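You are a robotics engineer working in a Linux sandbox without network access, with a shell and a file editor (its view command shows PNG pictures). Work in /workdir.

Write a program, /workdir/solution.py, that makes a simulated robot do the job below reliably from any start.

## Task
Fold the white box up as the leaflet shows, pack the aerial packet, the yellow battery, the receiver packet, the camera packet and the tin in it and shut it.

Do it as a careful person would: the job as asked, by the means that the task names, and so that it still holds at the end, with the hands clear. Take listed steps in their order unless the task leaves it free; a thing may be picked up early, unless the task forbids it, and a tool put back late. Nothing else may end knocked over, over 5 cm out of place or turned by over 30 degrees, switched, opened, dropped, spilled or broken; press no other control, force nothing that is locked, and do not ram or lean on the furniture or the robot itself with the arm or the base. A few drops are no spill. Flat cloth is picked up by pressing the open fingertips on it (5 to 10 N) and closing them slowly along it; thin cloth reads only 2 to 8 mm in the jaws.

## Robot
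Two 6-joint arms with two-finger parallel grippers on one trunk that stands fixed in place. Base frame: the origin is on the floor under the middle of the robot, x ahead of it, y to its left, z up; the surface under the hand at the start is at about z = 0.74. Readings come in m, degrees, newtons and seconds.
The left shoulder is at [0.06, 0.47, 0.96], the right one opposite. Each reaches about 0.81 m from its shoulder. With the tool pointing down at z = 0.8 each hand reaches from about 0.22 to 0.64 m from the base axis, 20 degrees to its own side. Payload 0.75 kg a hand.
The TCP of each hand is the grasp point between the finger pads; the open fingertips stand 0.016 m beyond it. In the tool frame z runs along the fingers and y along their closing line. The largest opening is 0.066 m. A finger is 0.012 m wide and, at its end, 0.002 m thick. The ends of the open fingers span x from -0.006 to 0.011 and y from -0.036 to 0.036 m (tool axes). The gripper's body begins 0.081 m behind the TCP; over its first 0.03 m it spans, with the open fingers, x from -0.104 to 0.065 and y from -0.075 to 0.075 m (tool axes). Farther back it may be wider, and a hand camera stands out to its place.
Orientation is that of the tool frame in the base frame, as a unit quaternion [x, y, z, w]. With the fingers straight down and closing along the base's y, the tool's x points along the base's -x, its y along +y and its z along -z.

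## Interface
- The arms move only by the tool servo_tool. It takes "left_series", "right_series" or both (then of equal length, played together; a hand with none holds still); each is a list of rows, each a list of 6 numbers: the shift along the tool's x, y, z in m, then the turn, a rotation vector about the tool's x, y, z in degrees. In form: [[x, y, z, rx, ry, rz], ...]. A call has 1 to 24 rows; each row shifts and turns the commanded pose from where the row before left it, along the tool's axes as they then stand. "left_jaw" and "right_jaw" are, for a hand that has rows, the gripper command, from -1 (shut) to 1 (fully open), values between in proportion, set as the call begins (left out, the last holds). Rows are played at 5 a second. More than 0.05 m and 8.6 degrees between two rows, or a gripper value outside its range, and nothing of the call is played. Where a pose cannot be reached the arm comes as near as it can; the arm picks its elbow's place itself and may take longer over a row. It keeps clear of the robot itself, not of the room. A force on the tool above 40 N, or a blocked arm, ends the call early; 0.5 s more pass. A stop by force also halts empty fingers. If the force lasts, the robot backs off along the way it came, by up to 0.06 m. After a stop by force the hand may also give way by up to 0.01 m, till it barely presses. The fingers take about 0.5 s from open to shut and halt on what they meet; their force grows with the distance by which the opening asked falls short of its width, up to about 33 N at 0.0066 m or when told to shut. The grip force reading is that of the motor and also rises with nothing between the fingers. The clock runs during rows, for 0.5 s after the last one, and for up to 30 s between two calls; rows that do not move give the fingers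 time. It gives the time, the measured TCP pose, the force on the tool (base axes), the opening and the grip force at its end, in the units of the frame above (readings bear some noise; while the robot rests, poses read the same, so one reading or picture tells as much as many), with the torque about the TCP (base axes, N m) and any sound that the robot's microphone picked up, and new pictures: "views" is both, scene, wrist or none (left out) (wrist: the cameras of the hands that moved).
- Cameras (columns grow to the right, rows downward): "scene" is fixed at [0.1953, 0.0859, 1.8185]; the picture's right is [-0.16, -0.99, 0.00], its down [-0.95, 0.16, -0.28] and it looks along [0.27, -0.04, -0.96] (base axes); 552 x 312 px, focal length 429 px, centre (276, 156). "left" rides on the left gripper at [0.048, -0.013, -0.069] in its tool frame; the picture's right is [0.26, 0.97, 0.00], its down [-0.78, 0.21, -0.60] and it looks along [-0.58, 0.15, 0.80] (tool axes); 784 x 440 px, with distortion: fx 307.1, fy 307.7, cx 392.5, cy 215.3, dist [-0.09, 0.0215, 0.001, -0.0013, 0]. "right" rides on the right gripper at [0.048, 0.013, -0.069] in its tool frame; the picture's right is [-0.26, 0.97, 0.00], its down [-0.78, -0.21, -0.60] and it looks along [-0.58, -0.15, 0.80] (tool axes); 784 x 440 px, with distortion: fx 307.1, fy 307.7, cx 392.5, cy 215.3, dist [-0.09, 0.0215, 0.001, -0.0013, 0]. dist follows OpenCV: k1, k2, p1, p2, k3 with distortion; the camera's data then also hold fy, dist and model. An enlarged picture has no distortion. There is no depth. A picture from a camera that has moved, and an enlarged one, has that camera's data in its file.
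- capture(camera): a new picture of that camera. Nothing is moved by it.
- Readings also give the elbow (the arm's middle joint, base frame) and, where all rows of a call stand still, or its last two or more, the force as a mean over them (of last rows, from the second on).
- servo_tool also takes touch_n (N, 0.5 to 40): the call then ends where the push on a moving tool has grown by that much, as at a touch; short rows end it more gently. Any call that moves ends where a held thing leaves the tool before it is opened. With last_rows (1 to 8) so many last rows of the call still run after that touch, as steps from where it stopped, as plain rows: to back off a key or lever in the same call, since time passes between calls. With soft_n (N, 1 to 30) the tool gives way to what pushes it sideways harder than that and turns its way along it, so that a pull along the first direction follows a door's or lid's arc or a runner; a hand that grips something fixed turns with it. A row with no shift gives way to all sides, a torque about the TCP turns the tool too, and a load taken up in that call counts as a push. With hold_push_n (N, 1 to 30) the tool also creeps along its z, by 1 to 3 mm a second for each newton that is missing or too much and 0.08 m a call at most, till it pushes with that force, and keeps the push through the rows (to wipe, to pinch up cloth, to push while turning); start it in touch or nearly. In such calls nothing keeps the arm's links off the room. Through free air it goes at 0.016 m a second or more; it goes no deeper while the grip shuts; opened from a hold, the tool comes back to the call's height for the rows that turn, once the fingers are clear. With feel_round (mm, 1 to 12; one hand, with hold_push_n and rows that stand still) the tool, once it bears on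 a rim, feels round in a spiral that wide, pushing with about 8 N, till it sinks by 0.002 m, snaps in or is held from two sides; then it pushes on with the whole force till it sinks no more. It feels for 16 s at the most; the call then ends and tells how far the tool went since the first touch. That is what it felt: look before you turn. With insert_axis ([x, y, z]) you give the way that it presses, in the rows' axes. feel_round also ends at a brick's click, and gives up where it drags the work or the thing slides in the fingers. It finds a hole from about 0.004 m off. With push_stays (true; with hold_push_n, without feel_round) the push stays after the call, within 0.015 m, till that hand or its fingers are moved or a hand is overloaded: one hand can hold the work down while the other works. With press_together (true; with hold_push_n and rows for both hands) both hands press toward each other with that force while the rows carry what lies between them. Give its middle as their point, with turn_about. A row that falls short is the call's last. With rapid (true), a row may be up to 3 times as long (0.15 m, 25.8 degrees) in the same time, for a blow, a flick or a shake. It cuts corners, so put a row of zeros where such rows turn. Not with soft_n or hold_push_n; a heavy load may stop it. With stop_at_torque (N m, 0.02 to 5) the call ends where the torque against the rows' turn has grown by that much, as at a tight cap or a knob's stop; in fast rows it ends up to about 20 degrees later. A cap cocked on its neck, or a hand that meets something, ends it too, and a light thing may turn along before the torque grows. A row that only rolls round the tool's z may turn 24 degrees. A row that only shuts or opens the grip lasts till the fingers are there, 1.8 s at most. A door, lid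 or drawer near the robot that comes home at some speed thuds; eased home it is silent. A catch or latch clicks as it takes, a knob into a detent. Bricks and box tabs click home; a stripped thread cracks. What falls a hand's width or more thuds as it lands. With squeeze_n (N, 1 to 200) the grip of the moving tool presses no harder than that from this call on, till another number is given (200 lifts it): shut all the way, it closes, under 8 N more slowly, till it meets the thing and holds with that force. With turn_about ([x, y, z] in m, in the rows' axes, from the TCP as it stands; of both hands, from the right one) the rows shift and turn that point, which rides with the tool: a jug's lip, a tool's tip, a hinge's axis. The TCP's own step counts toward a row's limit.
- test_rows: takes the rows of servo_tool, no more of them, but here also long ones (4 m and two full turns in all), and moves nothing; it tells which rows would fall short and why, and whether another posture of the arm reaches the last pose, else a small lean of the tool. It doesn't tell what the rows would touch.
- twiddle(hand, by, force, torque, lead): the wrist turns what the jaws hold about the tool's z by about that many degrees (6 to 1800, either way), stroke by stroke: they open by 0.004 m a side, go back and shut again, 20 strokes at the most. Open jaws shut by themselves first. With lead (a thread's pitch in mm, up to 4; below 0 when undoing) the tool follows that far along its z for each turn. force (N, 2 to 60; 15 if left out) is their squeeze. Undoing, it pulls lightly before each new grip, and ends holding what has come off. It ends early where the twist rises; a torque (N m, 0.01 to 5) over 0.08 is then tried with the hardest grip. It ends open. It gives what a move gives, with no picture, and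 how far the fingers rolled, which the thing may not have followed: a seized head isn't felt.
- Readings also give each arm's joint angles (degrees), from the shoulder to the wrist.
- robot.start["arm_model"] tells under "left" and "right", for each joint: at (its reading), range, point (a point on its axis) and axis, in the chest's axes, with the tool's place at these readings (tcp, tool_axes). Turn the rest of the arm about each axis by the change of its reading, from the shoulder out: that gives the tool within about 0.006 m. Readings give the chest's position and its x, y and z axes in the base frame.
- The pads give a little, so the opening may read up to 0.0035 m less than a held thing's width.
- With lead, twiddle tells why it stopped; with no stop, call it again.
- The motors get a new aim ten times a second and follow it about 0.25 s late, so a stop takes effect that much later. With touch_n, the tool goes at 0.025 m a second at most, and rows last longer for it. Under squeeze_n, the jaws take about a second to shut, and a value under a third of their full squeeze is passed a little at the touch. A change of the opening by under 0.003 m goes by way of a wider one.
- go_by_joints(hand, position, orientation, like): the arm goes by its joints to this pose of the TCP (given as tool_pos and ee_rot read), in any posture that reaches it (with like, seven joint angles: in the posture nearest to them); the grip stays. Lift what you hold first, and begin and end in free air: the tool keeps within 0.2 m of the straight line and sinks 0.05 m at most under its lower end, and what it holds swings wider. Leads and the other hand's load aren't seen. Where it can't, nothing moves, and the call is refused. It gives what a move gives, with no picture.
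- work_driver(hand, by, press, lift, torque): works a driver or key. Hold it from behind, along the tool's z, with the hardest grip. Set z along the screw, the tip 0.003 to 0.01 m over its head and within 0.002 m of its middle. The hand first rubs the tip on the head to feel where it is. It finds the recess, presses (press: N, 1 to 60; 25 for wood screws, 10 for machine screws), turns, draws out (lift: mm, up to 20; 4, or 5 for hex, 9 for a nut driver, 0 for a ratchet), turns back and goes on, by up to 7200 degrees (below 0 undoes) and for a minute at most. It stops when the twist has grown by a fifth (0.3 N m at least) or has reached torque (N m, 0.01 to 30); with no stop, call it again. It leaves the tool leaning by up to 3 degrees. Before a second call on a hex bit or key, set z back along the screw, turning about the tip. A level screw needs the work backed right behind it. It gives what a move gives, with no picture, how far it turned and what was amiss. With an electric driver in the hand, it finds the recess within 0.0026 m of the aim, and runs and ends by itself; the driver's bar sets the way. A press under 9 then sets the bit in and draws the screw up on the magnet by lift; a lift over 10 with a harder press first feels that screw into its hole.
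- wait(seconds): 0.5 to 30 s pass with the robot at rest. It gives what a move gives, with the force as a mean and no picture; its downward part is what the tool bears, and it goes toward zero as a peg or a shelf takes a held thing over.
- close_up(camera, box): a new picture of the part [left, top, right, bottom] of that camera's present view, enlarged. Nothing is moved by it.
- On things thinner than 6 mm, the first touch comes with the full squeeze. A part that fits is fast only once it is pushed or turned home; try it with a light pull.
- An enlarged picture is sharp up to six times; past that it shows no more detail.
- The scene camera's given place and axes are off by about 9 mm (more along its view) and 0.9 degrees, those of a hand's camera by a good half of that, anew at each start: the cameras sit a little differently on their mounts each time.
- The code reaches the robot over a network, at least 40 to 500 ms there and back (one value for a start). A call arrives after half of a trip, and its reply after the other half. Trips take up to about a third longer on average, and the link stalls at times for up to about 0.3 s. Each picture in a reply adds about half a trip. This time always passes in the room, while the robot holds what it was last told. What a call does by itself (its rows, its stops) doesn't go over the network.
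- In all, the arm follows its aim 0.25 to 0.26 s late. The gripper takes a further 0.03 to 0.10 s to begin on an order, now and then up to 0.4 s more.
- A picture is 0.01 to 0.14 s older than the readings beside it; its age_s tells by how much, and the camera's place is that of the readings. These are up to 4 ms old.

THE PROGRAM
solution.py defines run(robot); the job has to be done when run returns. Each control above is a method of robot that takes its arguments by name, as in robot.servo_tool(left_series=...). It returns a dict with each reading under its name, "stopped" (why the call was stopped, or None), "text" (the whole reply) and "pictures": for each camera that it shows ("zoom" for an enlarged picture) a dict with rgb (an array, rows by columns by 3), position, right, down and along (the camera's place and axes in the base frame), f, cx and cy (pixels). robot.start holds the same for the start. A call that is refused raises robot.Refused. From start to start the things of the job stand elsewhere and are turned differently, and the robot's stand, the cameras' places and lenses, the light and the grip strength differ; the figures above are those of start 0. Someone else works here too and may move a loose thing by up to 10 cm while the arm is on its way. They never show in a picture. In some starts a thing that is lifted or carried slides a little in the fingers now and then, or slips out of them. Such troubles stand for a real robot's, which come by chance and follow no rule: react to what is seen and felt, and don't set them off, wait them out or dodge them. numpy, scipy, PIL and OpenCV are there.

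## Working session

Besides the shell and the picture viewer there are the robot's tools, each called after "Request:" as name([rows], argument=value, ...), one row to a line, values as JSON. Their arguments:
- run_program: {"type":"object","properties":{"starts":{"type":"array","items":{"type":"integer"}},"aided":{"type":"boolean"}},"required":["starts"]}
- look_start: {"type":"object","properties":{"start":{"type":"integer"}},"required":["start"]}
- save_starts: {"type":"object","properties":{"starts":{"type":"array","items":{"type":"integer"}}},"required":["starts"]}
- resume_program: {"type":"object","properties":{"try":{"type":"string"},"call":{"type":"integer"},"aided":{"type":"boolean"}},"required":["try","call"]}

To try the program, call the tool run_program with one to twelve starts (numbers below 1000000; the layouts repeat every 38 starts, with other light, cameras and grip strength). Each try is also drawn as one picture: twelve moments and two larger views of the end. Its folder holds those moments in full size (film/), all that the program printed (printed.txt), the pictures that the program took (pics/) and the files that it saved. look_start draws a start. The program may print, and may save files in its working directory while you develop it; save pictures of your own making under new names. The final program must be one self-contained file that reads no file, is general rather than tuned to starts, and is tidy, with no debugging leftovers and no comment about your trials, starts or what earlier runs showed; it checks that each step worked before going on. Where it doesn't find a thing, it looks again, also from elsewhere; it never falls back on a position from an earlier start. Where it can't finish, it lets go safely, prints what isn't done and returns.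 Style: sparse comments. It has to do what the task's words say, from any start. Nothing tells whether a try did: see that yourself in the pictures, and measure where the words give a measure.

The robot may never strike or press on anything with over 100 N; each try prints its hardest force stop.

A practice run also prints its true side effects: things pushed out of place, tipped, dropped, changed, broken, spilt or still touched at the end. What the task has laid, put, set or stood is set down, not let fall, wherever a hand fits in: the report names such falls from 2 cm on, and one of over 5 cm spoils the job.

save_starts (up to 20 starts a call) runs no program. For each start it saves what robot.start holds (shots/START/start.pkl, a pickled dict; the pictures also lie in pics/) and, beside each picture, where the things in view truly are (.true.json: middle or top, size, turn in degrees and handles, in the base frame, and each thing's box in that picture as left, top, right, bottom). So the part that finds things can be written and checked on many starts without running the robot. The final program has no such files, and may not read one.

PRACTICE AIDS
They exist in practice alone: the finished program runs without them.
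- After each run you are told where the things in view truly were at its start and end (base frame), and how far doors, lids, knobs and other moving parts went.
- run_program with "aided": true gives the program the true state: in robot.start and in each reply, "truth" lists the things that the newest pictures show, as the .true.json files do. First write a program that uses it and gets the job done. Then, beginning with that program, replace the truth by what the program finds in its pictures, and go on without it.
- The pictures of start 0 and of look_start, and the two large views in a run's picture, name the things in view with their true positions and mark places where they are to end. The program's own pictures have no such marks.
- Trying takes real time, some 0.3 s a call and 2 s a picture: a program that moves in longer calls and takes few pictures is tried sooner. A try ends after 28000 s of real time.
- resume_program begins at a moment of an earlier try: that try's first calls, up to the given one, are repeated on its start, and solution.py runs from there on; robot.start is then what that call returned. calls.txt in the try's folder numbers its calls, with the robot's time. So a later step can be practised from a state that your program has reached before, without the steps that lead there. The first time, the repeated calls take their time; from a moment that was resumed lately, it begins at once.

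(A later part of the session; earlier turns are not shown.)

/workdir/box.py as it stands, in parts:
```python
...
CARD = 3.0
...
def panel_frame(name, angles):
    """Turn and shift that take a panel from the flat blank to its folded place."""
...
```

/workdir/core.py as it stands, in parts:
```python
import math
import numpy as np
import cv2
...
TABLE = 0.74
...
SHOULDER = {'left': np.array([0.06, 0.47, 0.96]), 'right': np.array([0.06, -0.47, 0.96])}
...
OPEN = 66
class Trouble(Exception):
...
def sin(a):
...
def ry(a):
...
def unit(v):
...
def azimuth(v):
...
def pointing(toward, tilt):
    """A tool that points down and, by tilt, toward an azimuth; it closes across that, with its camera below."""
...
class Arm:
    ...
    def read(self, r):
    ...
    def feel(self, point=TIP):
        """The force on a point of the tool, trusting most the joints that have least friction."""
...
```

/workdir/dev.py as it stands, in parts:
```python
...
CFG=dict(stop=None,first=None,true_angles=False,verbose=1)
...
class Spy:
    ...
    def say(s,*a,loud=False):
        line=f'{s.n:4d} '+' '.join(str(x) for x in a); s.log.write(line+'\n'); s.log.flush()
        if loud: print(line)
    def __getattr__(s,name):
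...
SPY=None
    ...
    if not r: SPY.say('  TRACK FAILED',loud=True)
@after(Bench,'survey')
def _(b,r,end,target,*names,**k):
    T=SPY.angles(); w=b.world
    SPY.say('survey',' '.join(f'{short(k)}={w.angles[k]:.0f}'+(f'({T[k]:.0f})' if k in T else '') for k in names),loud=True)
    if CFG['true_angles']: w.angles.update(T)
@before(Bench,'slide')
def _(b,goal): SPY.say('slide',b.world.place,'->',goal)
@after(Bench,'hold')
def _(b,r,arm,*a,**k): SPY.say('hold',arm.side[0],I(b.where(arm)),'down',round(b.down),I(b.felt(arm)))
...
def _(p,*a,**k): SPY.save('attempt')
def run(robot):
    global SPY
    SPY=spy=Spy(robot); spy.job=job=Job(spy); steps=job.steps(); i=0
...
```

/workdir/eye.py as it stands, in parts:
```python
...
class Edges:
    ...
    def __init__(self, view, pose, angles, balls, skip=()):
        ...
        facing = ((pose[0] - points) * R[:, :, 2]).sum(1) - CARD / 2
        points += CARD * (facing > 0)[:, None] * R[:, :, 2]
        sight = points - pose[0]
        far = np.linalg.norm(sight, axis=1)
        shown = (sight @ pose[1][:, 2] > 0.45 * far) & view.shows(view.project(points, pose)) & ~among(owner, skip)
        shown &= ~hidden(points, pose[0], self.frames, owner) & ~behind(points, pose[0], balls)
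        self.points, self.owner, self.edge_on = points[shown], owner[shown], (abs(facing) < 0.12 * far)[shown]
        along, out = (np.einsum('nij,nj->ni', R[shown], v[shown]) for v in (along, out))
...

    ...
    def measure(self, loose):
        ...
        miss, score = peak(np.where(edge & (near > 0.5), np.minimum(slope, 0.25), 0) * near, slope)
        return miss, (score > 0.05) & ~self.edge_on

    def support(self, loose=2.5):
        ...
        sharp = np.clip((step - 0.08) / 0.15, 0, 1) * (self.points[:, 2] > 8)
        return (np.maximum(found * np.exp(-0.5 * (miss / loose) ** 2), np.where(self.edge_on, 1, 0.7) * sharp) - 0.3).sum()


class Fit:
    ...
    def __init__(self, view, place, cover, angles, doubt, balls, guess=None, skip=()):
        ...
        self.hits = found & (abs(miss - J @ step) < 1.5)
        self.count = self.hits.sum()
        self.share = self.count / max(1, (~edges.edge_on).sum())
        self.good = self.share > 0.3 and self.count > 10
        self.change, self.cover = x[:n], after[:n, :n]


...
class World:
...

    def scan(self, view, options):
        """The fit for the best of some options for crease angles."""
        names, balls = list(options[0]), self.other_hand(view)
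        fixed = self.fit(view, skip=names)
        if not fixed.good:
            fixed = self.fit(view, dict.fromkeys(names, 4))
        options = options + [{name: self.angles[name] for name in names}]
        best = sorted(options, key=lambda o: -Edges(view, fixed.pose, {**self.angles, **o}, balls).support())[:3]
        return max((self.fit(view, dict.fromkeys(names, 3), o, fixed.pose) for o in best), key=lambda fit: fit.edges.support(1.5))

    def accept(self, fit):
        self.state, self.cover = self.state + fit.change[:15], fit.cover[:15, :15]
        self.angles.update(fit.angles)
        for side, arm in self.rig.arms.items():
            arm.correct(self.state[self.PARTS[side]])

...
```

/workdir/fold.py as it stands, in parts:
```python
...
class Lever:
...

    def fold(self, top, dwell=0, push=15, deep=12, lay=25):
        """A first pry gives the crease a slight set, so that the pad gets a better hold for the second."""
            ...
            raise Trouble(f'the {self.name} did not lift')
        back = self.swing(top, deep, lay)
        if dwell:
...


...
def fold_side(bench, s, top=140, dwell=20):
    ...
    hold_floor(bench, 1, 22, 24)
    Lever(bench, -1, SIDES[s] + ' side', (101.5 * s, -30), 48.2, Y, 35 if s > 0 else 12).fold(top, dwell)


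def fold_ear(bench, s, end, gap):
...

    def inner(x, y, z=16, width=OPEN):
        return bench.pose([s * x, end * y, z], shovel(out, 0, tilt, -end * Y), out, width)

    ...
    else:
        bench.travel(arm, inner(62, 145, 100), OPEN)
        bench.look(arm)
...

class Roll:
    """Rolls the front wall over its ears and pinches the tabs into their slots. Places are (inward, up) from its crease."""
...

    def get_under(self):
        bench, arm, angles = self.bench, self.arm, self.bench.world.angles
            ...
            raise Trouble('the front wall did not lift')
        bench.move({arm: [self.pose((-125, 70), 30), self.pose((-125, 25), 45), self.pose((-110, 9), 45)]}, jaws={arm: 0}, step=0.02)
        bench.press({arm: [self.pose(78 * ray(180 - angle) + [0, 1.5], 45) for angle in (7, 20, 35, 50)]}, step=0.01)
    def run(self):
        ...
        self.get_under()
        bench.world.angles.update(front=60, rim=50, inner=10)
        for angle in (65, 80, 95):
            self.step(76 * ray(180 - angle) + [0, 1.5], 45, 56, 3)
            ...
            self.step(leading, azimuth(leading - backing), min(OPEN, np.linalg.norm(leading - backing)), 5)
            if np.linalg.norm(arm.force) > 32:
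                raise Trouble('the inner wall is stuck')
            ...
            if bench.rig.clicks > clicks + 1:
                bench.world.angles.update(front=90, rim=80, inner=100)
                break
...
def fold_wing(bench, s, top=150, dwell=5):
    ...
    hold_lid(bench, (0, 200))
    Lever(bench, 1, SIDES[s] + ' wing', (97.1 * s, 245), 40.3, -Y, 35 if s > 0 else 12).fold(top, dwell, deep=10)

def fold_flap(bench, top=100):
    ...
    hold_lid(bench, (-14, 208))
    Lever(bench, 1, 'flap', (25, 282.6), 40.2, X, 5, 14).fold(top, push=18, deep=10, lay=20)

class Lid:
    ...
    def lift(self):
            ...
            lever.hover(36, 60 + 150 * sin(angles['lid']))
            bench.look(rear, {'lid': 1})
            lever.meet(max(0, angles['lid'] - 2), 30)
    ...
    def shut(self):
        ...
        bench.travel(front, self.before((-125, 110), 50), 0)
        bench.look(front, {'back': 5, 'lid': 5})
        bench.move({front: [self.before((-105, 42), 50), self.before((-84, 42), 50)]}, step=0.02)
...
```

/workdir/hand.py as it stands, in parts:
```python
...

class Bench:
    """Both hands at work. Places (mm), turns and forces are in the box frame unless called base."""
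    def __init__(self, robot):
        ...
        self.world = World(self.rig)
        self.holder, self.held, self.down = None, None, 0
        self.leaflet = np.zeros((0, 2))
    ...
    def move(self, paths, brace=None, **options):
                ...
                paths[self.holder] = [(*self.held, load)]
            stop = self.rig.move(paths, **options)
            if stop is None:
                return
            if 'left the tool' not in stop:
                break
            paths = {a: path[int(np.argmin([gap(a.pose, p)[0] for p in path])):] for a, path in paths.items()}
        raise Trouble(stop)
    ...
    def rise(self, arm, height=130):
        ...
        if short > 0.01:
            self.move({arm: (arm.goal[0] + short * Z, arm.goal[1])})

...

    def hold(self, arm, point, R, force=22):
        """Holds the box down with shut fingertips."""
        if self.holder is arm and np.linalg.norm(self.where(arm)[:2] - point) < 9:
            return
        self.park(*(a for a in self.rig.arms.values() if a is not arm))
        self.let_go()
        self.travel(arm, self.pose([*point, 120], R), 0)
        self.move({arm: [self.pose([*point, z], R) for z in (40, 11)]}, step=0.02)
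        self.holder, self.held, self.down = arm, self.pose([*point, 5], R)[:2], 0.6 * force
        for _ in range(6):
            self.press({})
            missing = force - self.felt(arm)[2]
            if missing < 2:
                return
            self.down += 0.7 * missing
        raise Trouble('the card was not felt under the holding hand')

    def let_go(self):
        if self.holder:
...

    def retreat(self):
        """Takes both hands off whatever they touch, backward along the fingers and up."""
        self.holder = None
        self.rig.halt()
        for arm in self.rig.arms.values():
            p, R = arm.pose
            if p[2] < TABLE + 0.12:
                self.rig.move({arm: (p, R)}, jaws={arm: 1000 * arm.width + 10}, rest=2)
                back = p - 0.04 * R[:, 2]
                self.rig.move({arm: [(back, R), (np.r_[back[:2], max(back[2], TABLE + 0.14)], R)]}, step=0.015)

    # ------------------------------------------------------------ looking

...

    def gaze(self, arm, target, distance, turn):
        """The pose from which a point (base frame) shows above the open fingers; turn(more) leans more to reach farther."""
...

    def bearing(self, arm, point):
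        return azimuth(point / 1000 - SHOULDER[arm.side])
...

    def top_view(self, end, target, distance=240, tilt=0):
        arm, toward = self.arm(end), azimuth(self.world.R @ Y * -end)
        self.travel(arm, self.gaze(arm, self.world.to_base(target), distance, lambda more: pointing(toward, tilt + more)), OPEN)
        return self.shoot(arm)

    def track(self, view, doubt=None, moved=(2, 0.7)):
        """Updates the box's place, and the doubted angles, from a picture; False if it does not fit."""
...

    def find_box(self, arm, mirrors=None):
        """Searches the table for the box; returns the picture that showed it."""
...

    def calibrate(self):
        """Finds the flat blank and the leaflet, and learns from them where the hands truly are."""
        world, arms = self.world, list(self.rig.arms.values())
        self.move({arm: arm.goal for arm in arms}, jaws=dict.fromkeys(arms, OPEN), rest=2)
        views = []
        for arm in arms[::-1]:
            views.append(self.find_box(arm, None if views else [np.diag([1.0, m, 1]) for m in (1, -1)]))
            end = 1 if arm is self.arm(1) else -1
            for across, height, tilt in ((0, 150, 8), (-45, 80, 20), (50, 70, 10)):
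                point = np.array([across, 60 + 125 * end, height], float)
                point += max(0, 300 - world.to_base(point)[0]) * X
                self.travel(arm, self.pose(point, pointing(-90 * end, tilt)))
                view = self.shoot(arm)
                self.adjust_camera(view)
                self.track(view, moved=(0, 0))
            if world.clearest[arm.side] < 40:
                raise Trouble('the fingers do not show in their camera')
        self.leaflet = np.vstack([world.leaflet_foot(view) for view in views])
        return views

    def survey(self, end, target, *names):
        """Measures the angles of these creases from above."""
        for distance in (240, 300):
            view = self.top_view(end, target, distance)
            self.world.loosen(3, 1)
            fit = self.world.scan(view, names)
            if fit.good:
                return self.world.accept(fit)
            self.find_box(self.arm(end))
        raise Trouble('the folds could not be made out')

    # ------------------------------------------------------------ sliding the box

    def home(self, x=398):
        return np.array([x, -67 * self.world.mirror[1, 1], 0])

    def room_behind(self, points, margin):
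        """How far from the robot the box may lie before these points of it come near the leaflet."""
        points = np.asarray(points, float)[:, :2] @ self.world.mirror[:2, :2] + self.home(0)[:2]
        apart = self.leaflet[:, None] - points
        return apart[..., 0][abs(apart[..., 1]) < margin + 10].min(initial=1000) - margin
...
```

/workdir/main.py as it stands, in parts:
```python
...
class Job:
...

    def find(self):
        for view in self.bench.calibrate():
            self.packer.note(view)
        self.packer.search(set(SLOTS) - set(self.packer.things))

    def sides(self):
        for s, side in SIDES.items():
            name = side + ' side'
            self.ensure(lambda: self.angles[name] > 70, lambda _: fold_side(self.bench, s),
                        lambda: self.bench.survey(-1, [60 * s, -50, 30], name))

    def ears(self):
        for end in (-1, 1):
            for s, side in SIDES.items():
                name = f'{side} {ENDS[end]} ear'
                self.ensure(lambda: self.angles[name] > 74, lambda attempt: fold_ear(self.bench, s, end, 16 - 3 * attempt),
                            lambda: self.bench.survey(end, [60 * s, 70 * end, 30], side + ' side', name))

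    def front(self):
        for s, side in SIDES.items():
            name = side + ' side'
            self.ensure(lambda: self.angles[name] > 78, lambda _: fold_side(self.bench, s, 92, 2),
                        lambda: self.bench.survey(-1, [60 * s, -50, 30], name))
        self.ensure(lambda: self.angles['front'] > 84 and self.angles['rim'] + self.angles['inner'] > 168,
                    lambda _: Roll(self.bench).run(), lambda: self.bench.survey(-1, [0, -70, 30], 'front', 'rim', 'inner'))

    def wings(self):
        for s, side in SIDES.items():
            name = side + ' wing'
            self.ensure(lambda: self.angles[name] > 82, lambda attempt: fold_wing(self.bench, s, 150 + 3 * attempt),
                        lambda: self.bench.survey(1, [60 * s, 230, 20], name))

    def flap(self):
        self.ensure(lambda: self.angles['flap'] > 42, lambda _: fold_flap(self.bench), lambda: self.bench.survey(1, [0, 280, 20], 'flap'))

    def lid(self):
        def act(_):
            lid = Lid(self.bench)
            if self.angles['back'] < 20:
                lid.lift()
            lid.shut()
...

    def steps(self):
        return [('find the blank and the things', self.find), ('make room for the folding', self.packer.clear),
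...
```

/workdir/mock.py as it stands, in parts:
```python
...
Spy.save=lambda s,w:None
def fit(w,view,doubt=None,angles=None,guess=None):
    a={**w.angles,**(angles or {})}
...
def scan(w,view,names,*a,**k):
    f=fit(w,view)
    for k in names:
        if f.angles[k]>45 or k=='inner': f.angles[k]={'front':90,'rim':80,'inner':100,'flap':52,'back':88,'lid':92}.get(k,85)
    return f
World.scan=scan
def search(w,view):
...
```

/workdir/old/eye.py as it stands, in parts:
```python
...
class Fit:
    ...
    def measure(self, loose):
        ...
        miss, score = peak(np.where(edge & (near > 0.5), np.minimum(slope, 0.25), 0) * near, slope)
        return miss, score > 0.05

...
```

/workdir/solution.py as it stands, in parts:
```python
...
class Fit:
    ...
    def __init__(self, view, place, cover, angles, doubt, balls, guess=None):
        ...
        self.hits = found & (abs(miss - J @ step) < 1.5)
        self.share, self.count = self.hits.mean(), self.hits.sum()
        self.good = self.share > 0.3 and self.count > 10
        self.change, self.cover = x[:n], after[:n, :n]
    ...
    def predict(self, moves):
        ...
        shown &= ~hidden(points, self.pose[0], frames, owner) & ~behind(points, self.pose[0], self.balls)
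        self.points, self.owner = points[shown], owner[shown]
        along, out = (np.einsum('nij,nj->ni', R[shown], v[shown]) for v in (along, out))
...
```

```bash
cd /workdir && python3 - <<'E'
import re
def sub(f,a,b,n=1):
    s=open(f).read(); assert s.count(a)>=1,(f,a[:60]); open(f,'w').write(s.replace(a,b) if n==0 else s.replace(a,b,n))
def between(f,a,b,new):
    s=open(f).read(); i=s.index(a); j=s.index(b,i) if b else len(s); open(f,'w').write(s[:i]+new+s[j:])
# eye
sub('eye.py','''        points += CARD * (facing > 0)[:, None] * R[:, :, 2]
        sight = points - pose[0]
        far = np.linalg.norm(sight, axis=1)
''','''        facing /= np.linalg.norm(points - pose[0], axis=1)
        points += CARD * (facing > -0.12)[:, None] * R[:, :, 2]
        out = np.where(abs(facing[:, None]) < 0.12, -Z, out)
        sight = points - pose[0]
        far = np.linalg.norm(sight, axis=1)
''')
sub('eye.py',"self.points, self.owner, self.edge_on = points[shown], owner[shown], (abs(facing) < 0.12 * far)[shown]","self.points, self.owner = points[shown], owner[shown]")
sub('eye.py',"return miss, (score > 0.05) & ~self.edge_on","return miss, score > 0.05")
sub('eye.py',"np.where(self.edge_on, 1, 0.7) * sharp","0.7 * sharp")
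sub('eye.py',"""        self.count = self.hits.sum()
        self.share = self.count / max(1, (~edges.edge_on).sum())
""","""        self.share, self.count = self.hits.mean(), self.hits.sum()
""")
between('eye.py',"    def scan(self","    def accept(",'''    def scan(self, view, options):
        """The fit for the best of some options for crease angles; those near what was expected count a little more."""
        def surprise(angles):
            return 0.08 * sum(abs(angles[name] - self.angles[name]) for name in names)

        names, balls = list(options[0]), self.other_hand(view)
        fixed = self.fit(view, skip=names)
        if fixed.count < 30:
            fixed = self.fit(view, dict.fromkeys(names, 4))
        options = options + [{name: self.angles[name] for name in names}]
        best = sorted(options, key=lambda o: surprise(o) - Edges(view, fixed.pose, {**self.angles, **o}, balls).support())[:3]
        fits = [self.fit(view, dict.fromkeys(names, 3), option, fixed.pose) for option in best]
        return max(fits, key=lambda fit: fit.edges.support(1.5) - surprise(fit.angles))

''')
# core
sub('core.py','import math\n','import itertools\nimport math\n')
# hand
sub('hand.py','''class Bench:''','''def drawn_in(side, pose):
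    """The pose, or the nearest one toward the shoulder that the arm reaches."""
    inward = unit((SHOULDER[side] - pose[0]) * [1, 1, 0])
    poses = ((pose[0] + d * inward, pose[1]) for d in np.arange(0, 0.2, 0.005))
    return next((p for p in poses if within_reach(side, p)), pose)


def choices(ranges):
    return [dict(zip(ranges, values)) for values in itertools.product(*ranges.values())]


class Bench:''')
sub('hand.py',"self.holder, self.held, self.down = None, None, 0","self.holder, self.held, self.wanted, self.down = None, None, 0, 0")
sub('hand.py','''            stop = self.rig.move(paths, **options)
            if stop is None:
                return
''','''            stop = self.rig.move(paths, **options)
            if stop is None:
                missing = self.wanted - self.holder.feel()[2] if self.holder else 0
                self.down = np.clip(self.down + 0.6 * missing * (not -5 < missing < 3), 5, 40)
                return
''')
sub('hand.py',"self.move({arm: (arm.goal[0] + short * Z, arm.goal[1])})","self.move({arm: drawn_in(arm.side, (arm.goal[0] + short * Z, arm.goal[1]))})")
between('hand.py','    def hold(self','    def let_go','''    def hold(self, arm, point, R, force=22):
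        """Holds the box down with shut fingertips."""
        self.wanted = force
        if self.holder is not arm or np.linalg.norm(self.where(arm)[:2] - point) > 9:
            self.park(*(a for a in self.rig.arms.values() if a is not arm))
            self.let_go()
            self.travel(arm, self.pose([*point, 120], R), 0)
            self.move({arm: [self.pose([*point, z], R) for z in (40, 11)]}, step=0.02)
            self.holder, self.held, self.down = arm, self.pose([*point, 5], R)[:2], 0.55 * force
        for _ in range(7):
            self.press({})
            if arm.feel()[2] > force - 3:
                return
        raise Trouble('the card was not felt under the holding hand')

''')
between('hand.py','    def retreat(self','    # ------------------------------------------------------------ looking','''    def retreat(self):
        """Takes both hands off whatever they touch, backward along the fingers and up; the holding hand last."""
        for arm in sorted(self.rig.arms.values(), key=lambda a: a is self.holder):
            p, R = arm.pose
            if p[2] < TABLE + 0.12:
                self.rig.move({arm: (p, R)}, jaws={arm: 1000 * arm.width + 10 * (arm is not self.holder)}, rest=2)
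                back = p - 0.04 * R[:, 2]
                self.rig.move({arm: [(back, R), drawn_in(arm.side, (np.r_[back[:2], max(back[2], TABLE + 0.14)], R))]}, step=0.015)
        self.holder = None

''')
between('hand.py','    def gaze(self','    def bearing','''    def gaze(self, arm, target, distance, turn, sight=21):
        """The pose from which a point (base frame) shows above the open fingers; turn(more) leans more to reach farther."""
        eye = (self.world.mounts.get(arm.side) or given_mount(arm.side))[0]
        for more in range(0, 40, 4):
            R = turn(more)
            pose = (target - R @ (eye + distance * ry(-sight) @ Z)) / 1000, R
            if within_reach(arm.side, pose):
                return pose
        raise Trouble('no place to look from')

''')
sub('hand.py',"lambda more: pointing(toward, tilt + more)), OPEN)","lambda more: pointing(toward, more), 15), OPEN)")
sub('hand.py',"def top_view(self, end, target, distance=240, tilt=0):","def top_view(self, end, target, distance=240):")
between('hand.py','    def track(self','    def find_box','''    def track(self, view, options=None, moved=(2, 0.7)):
        """Updates the box's place, and picks among options for its angles, from a picture; False if it does not fit."""
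        self.world.loosen(*moved)
        fit = self.world.scan(view, options) if options else self.world.fit(view)
        if fit.good:
            self.world.accept(fit)
        return fit.good

    def look(self, arm, options=None):
        if not self.track(self.shoot(arm), options):
            raise Trouble('the box is not where it was')

''')
between('hand.py','    def calibrate(self','    # ------------------------------------------------------------ sliding','''    def calibrate(self):
        """Finds the flat blank and the leaflet, and learns from them where the hands truly are."""
        world, arms, wide = self.world, list(self.rig.arms.values()), []
        self.move({arm: arm.goal for arm in arms}, jaws=dict.fromkeys(arms, OPEN), rest=2)
        for arm in arms[::-1]:
            state, cover = world.state.copy(), world.cover.copy()
            views = [self.find_box(arm, None if wide else [np.diag([1.0, m, 1]) for m in (1, -1)])]
            end = 1 if arm is self.arm(1) else -1
            for across, height, tilt in ((0, 150, 8), (-45, 80, 20), (50, 70, 10)):
                point = np.array([across, 60 + 125 * end, height], float)
                point += max(0, 300 - world.to_base(point)[0]) * X
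                self.travel(arm, drawn_in(arm.side, self.pose(point, pointing(-90 * end, tilt))))
                views.append(self.shoot(arm))
                self.adjust_camera(views[-1])
                if not self.track(views[-1], moved=(0, 0)):
                    views = [self.find_box(arm)]
            if world.clearest[arm.side] < 36:
                raise Trouble('the fingers do not show in their camera')
            # With the camera's seat settled, the pictures are fitted anew.
            guesses = [world.in_box(world.camera(view), world.place) for view in views]
            world.state[:12], world.cover = state[:12], cover
            if wide and np.linalg.norm(world.place - state[12:]) < 30:
                world.state[12:] = state[12:]
            else:
                world.loosen(60, 20)
            for fit in (world.fit(view, guess=guess) for view, guess in zip(views, guesses)):
                if fit.good:
                    world.accept(fit)
            wide.append(views[0])
        self.leaflet = np.vstack([world.leaflet_foot(view) for view in wide])

    def survey(self, end, target, options=None):
        """Measures the box's place, and the angles of some creases, from above."""
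        for distance in (240, 300):
            if self.track(self.top_view(end, target, distance), options, (3, 1)):
                return
            self.find_box(self.arm(end))
        raise Trouble('the folds could not be made out')

''')
# fold
between('fold.py','    def fold(self, top','        back = self.swing','''    def fold(self, top, push, dwell=0, deep=12, lay=25):
        """A first pry gives the crease a slight set, so that for the second the pad gets below the edge."""
        angles = self.bench.world.angles
        self.hover(5, 30 + self.length * sin(min(angles[self.name], 60)))
        for more in (0, 2, -2, 4, 0, -3, 2, 5):
            self.bench.look(self.arm, choices({self.name: angles[self.name] + np.arange(-8, 13, 2)}))
            angle = angles[self.name]
            if angle > 40:
                self.aimed, self.push = angle - 30, 0
                break
            self.meet(max(0, angle - 8))
            if self.pry(10 if angle > 2.5 else push + more, max(20, angle + 5)) and angle > 2.5:
                break
            angles[self.name] = max(angle, 0.55 * (self.turned - 13))
            self.leave()
        else:
            raise Trouble(f'the {self.name} did not lift')
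''')
sub('fold.py',"35 if s > 0 else 12).fold(top, dwell)","35 if s > 0 else 12).fold(top, 14 if s > 0 else 11, dwell)")
sub('fold.py',".fold(top, dwell, deep=10)",".fold(top, 15 if s > 0 else 13, dwell, deep=10)")
sub('fold.py',".fold(top, push=18, deep=10, lay=20)",".fold(top, 17, deep=10, lay=20)")
sub('fold.py',"def inner(x, y, z=16, width=OPEN):","def inner(x, y, width=54, z=16):")
between('fold.py',"        bench.travel(arm, inner(62, 145, 100), OPEN)","class Roll:",'''        bench.travel(arm, inner(76, 145, z=100), OPEN)
        bench.look(arm)
    bench.move({arm: inner(76, 145)}, jaws={arm: 54}, step=0.02)
    bench.press({arm: [inner(76, 104), inner(68, 86), inner(67, 72)]}, step=0.01)
    for x, y, width in ((67, 62, 40), (75, 50, 28), (99 - gap, 50, gap), (74, 52, 28), (66, 62, 40)):
        bench.press({arm: inner(x, y, width)}, jaws={arm: width}, step=0.004, rest=2)
    angles[name] = 88
    bench.move({arm: [inner(66, 78, 40), inner(66, 98, 40), inner(66, 105, 40, 100)]}, step=0.015)


''')
between('fold.py',"    def get_under(self):","        bench.move({arm: [self.pose((-125, 70)",'''    def edge_height(self):
        R, p = panel_frame('inner', self.bench.world.angles)
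        return (R @ [0, -182.7, 0] + p)[2]

    def get_under(self):
        bench, arm, angles = self.bench, self.arm, self.bench.world.angles
        if angles['front'] > 35:
            bench.travel(arm, self.pose((-70, 130), 30), 0)
            bench.move({arm: self.pose((-60, 70), 45)})
            return
        lever = Lever(bench, -1, 'front', (0, -81.7), 101, X, 0)
        lever.hover(5, 30 + self.edge_height())
        for more in (0, 2, -2, 4, None):
            bench.look(arm, choices({'front': [angles['front']], 'rim': range(0, 44, 3), 'inner': [0]}))
            if self.edge_height() > 8:
                break
            if more is None:
                raise Trouble('the front wall did not lift')
            lever.meet()
            lever.pry(12 + more, 35)
            angles['rim'] = max(angles['rim'], 0.7 * (lever.turned - 10))
            lever.leave()
''')
between('fold.py',"        for angle in (65, 80, 95):","            if np.linalg.norm(arm.force) > 32",'''        for angle in (65, 80, 92):
            self.step(76 * ray(180 - angle) + [0, 1.5], 45, 56, 3)
        # The front wall stays short of upright, or it would push the ears into the inner wall's way.
        for front, rolled, radius in ((84, 36, 30), (85, 27, 37), (86, 45, 37), (86, 60, 37), (87, 75, 37), (87, 90, 37),
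                                      (88, 105, 38), (88, 120, 39), (89, 135, 39), (89, 150, 40)):
            up = 180 - front
            leading = [0, 1.5] + 47.9 * ray(up) + 6.9 * ray(up - min(90, 0.85 * rolled))
            leading += radius * ray(up - rolled) + 1.5 * ray(up - rolled + 90)
            backing = [0, 1.5] + np.interp(rolled, [45, 90, 135, 180], [36, 28, 20, 10]) * ray(up) + 1.8 * ray(up + 90)
            self.step(leading, azimuth(leading - backing), min(OPEN, np.linalg.norm(leading - backing)), 5)
''')
sub('fold.py',"np.linalg.norm(arm.force) > 32","np.linalg.norm(arm.force) > 35")
sub('fold.py',"bench.world.angles.update(front=60, rim=50, inner=10)","bench.world.angles.update(front=55, rim=45, inner=20)")
sub('fold.py',"bench.look(rear, {'lid': 1})","bench.look(rear)")
sub('fold.py',"bench.look(front, {'back': 5, 'lid': 5})","bench.look(front, choices({'back': range(16, 44, 4), 'lid': range(24, 52, 4)}))")
# main
between('main.py',"    def find(self):","    def steps(self):",'''    def find(self):
        self.bench.calibrate()
        self.packer.search(SLOTS)

    def measure_side(self, s):
        self.bench.survey(-1, [45 * s, -30, 40], choices({SIDES[s] + ' side': range(0, 100, 4)}))

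    def sides(self):
        for s, side in SIDES.items():
            self.ensure(lambda: self.angles[side + ' side'] > 70, lambda _: fold_side(self.bench, s), lambda: self.measure_side(s))

    def ears(self):
        for end in (-1, 1):
            for s, side in SIDES.items():
                name = f'{side} {ENDS[end]} ear'
                options = choices({side + ' side': range(62, 95, 4), name: range(0, 130, 6)})
                self.ensure(lambda: self.angles[name] > 74, lambda attempt: fold_ear(self.bench, s, end, 16 - 3 * attempt),
                            lambda: self.bench.survey(end, [45 * s, 70 * end, 30], options))

    def front(self):
        for s, side in SIDES.items():
            self.ensure(lambda: self.angles[side + ' side'] > 78, lambda _: fold_side(self.bench, s, 92, 2), lambda: self.measure_side(s))
        options = [dict(front=a, rim=min(b, 45), inner=max(0, b - 45)) for a in range(0, 70, 6) for b in range(0, 130, 12)]
        options += [dict(front=90, rim=80, inner=b) for b in range(20, 101, 10)]
        self.ensure(lambda: self.angles['front'] > 84 and self.angles['rim'] + self.angles['inner'] > 168,
                    lambda _: Roll(self.bench).run(), lambda: self.bench.survey(-1, [0, -70, 30], options))

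    def wings(self):
        for s, side in SIDES.items():
            name = side + ' wing'
            self.ensure(lambda: self.angles[name] > 82, lambda attempt: fold_wing(self.bench, s, 150 + 3 * attempt),
                        lambda: self.bench.survey(1, [40 * s, 220, 30], choices({name: range(0, 116, 4)})))

    def flap(self):
        self.ensure(lambda: self.angles['flap'] > 42, lambda _: fold_flap(self.bench),
                    lambda: self.bench.survey(1, [0, 260, 20], choices({'flap': range(0, 100, 4)})))

    def lid(self):
        def act(_):
            lid = Lid(self.bench)
            if self.angles['back'] < 20:
                lid.lift()
            lid.shut()

        options = choices({'back': range(0, 91, 6), 'lid': range(0, 97, 6)})
        self.ensure(lambda: self.angles['back'] + self.angles['lid'] > 172, act, lambda: self.bench.survey(-1, [0, -20, 50], options), 1)

''')
sub('fold.py',"bench.world.angles.update(front=90, rim=80, inner=100)","bench.world.angles.update({'front': 90, 'rim': 80, 'inner': 100, 'near side': 89, 'far side': 89,\n                                           'near front ear': 90, 'far front ear': 90})")
# dev
between('dev.py',"@after(Bench,'survey')","@before(Bench,'slide')",'''@after(Bench,'survey')
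def _(b,r,end,target,options=None):
    T=SPY.angles(); w=b.world; names=list(options[0]) if options else []
    SPY.say('survey',' '.join(f'{short(k)}={w.angles[k]:.0f}'+(f'({T[k]:.0f})' if k in T else '') for k in names),'<<<'*any(abs(w.angles[k]-T.get(k,w.angles[k]))>4 for k in names))
    if CFG['true_angles']: w.angles.update(T)
@before(World,'scan')
def _(w,view,options): SPY.shots[-1]['options']=options
''')
sub('dev.py',"if loud: print(line)","if loud and (MOCK or 'FAILED' in line or 'DONE' in line): print(line)")
sub('dev.py',"def run(robot):\n    global SPY","_print=print\ndef print(*a):\n    if a and str(a[0]).startswith('Trying'): SPY.say(*a)\n    if MOCK or not str(a[0]).startswith('Trying'): _print(*a)\ndef run(robot):\n    global SPY")
sub('mock.py',"def fit(w,view,doubt=None,angles=None,guess=None):","def fit(w,view,doubt=None,angles=None,guess=None,skip=()):")
sub('mock.py',"""    for k in names:
""","""    for k in names[0]:
""")
sub('mock.py',"if f.angles[k]>45 or k=='inner':","if f.angles[k]>45 or k=='inner' and f.angles['front']>45:")
sub('mock.py',"World.scan=scan","_scan=World.scan\nWorld.scan=scan")
E
cat > t3.py <<'E'
from off import *
def short(k): return ''.join(w[0] for w in k.split()).upper() if ' ' in k else k
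ims=[]
for run in sys.argv[1:]:
    S=load(run); log=open(f'runs/{run}/log.txt').read()
    for n,s in S.items():
        m=re.search(rf'^ *{n} survey (.*)',log,re.M) if (re:=__import__('re')) else None
        if 'options' in s: o=s['options']; names=list(o[0])
        elif m and run<'056':
            names=[next(k for k in NAMES if short(k)==t.split('=')[0]) for t in m.group(1).split()]
            if len(names)==1: o=[{names[0]:a} for a in range(0,112,4)]
            elif len(names)==2: o=[{names[0]:a,names[1]:b} for a in range(66,95,4) for b in range(0,135,6)]
            else: o=[dict(front=a, rim=min(b, 45), inner=max(0, b - 45)) for a in range(0, 70, 6) for b in range(0, 130, 12)]+[dict(front=90, rim=80, inner=b) for b in range(20, 101, 10)]
        else: continue
        w,v=restore(s); w.loosen(*((3,1) if m else (2,.7))); t0=time.time()
        f=w.scan(v,o); T=s['angles']
        txt=f'{run} {n} {f.share:.2f} '+' '.join(f"{short(k)}={f.angles[k]:.0f}({T.get(k,np.nan):.0f})" for k in names)
        if any(abs(f.angles[k]-T.get(k,f.angles[k]))>(3 if m else 1.5) for k in names) or not f.good: print(txt); ims.append(draw(v,f,text=txt))
if ims: grid(ims[:12],3,0.66)
E
python3 t3.py 055_start9 055_start4; python3 mock.py 9 28 33 24
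```

```text
055_start9 175 0.80 NS=16(10)
055_start4 518 0.52 front=39(56) rim=44(35) inner=26(1)
055_start4 563 0.63 front=60(56) rim=45(35) inner=3(21)
055_start4 591 0.65 front=42(49) rim=45(34) inner=27(21)
055_start4 648 0.47 front=55(56) rim=48(40) inner=54(71)
9 calls 397 time 633 pictures 31 cpu 6 [" 393 FAILED Trouble('it would not stay') ensure:23 < front:49 < run:123"] transfers 0
28 calls 425 time 674 pictures 33 cpu 5 [" 421 FAILED Trouble('it would not stay') ensure:23 < front:49 < run:123"] transfers 1
33 calls 85 time 101 pictures 15 cpu 3 ["  84 FAILED Trouble('no room could be made for the folding') clear:201 < run:123"] transfers 12
24 calls 452 time 707 pictures 36 cpu 5 ['no truth for tin', 'no truth for tin', " 448 FAILED Trouble('it would not stay') ensure:23 < front:49 < run:123"] transfers 2
```

```bash
cd /workdir && wc -l *.py && cat mk.sh cfg.py
```

```text
    53 box.py
     1 cfg.py
   335 core.py
    27 cs.py
   130 dev.py
   486 eye.py
   335 fold.py
   298 hand.py
    90 main.py
    98 mock.py
    15 mont.py
    23 off.py
   229 pack.py
  1887 solution.py
    19 t3.py
  4026 total
#!/bin/bash
# joins the modules (and any further files) into solution.py
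cd /workdir
cat core.py box.py eye.py hand.py fold.py pack.py main.py "$@" | grep -v -E '^from (core|box|eye|hand|fold|pack|main|dev) import' > solution.py; python3 -m py_compile solution.py
CFG.update(stop=None,true_angles=True)
```

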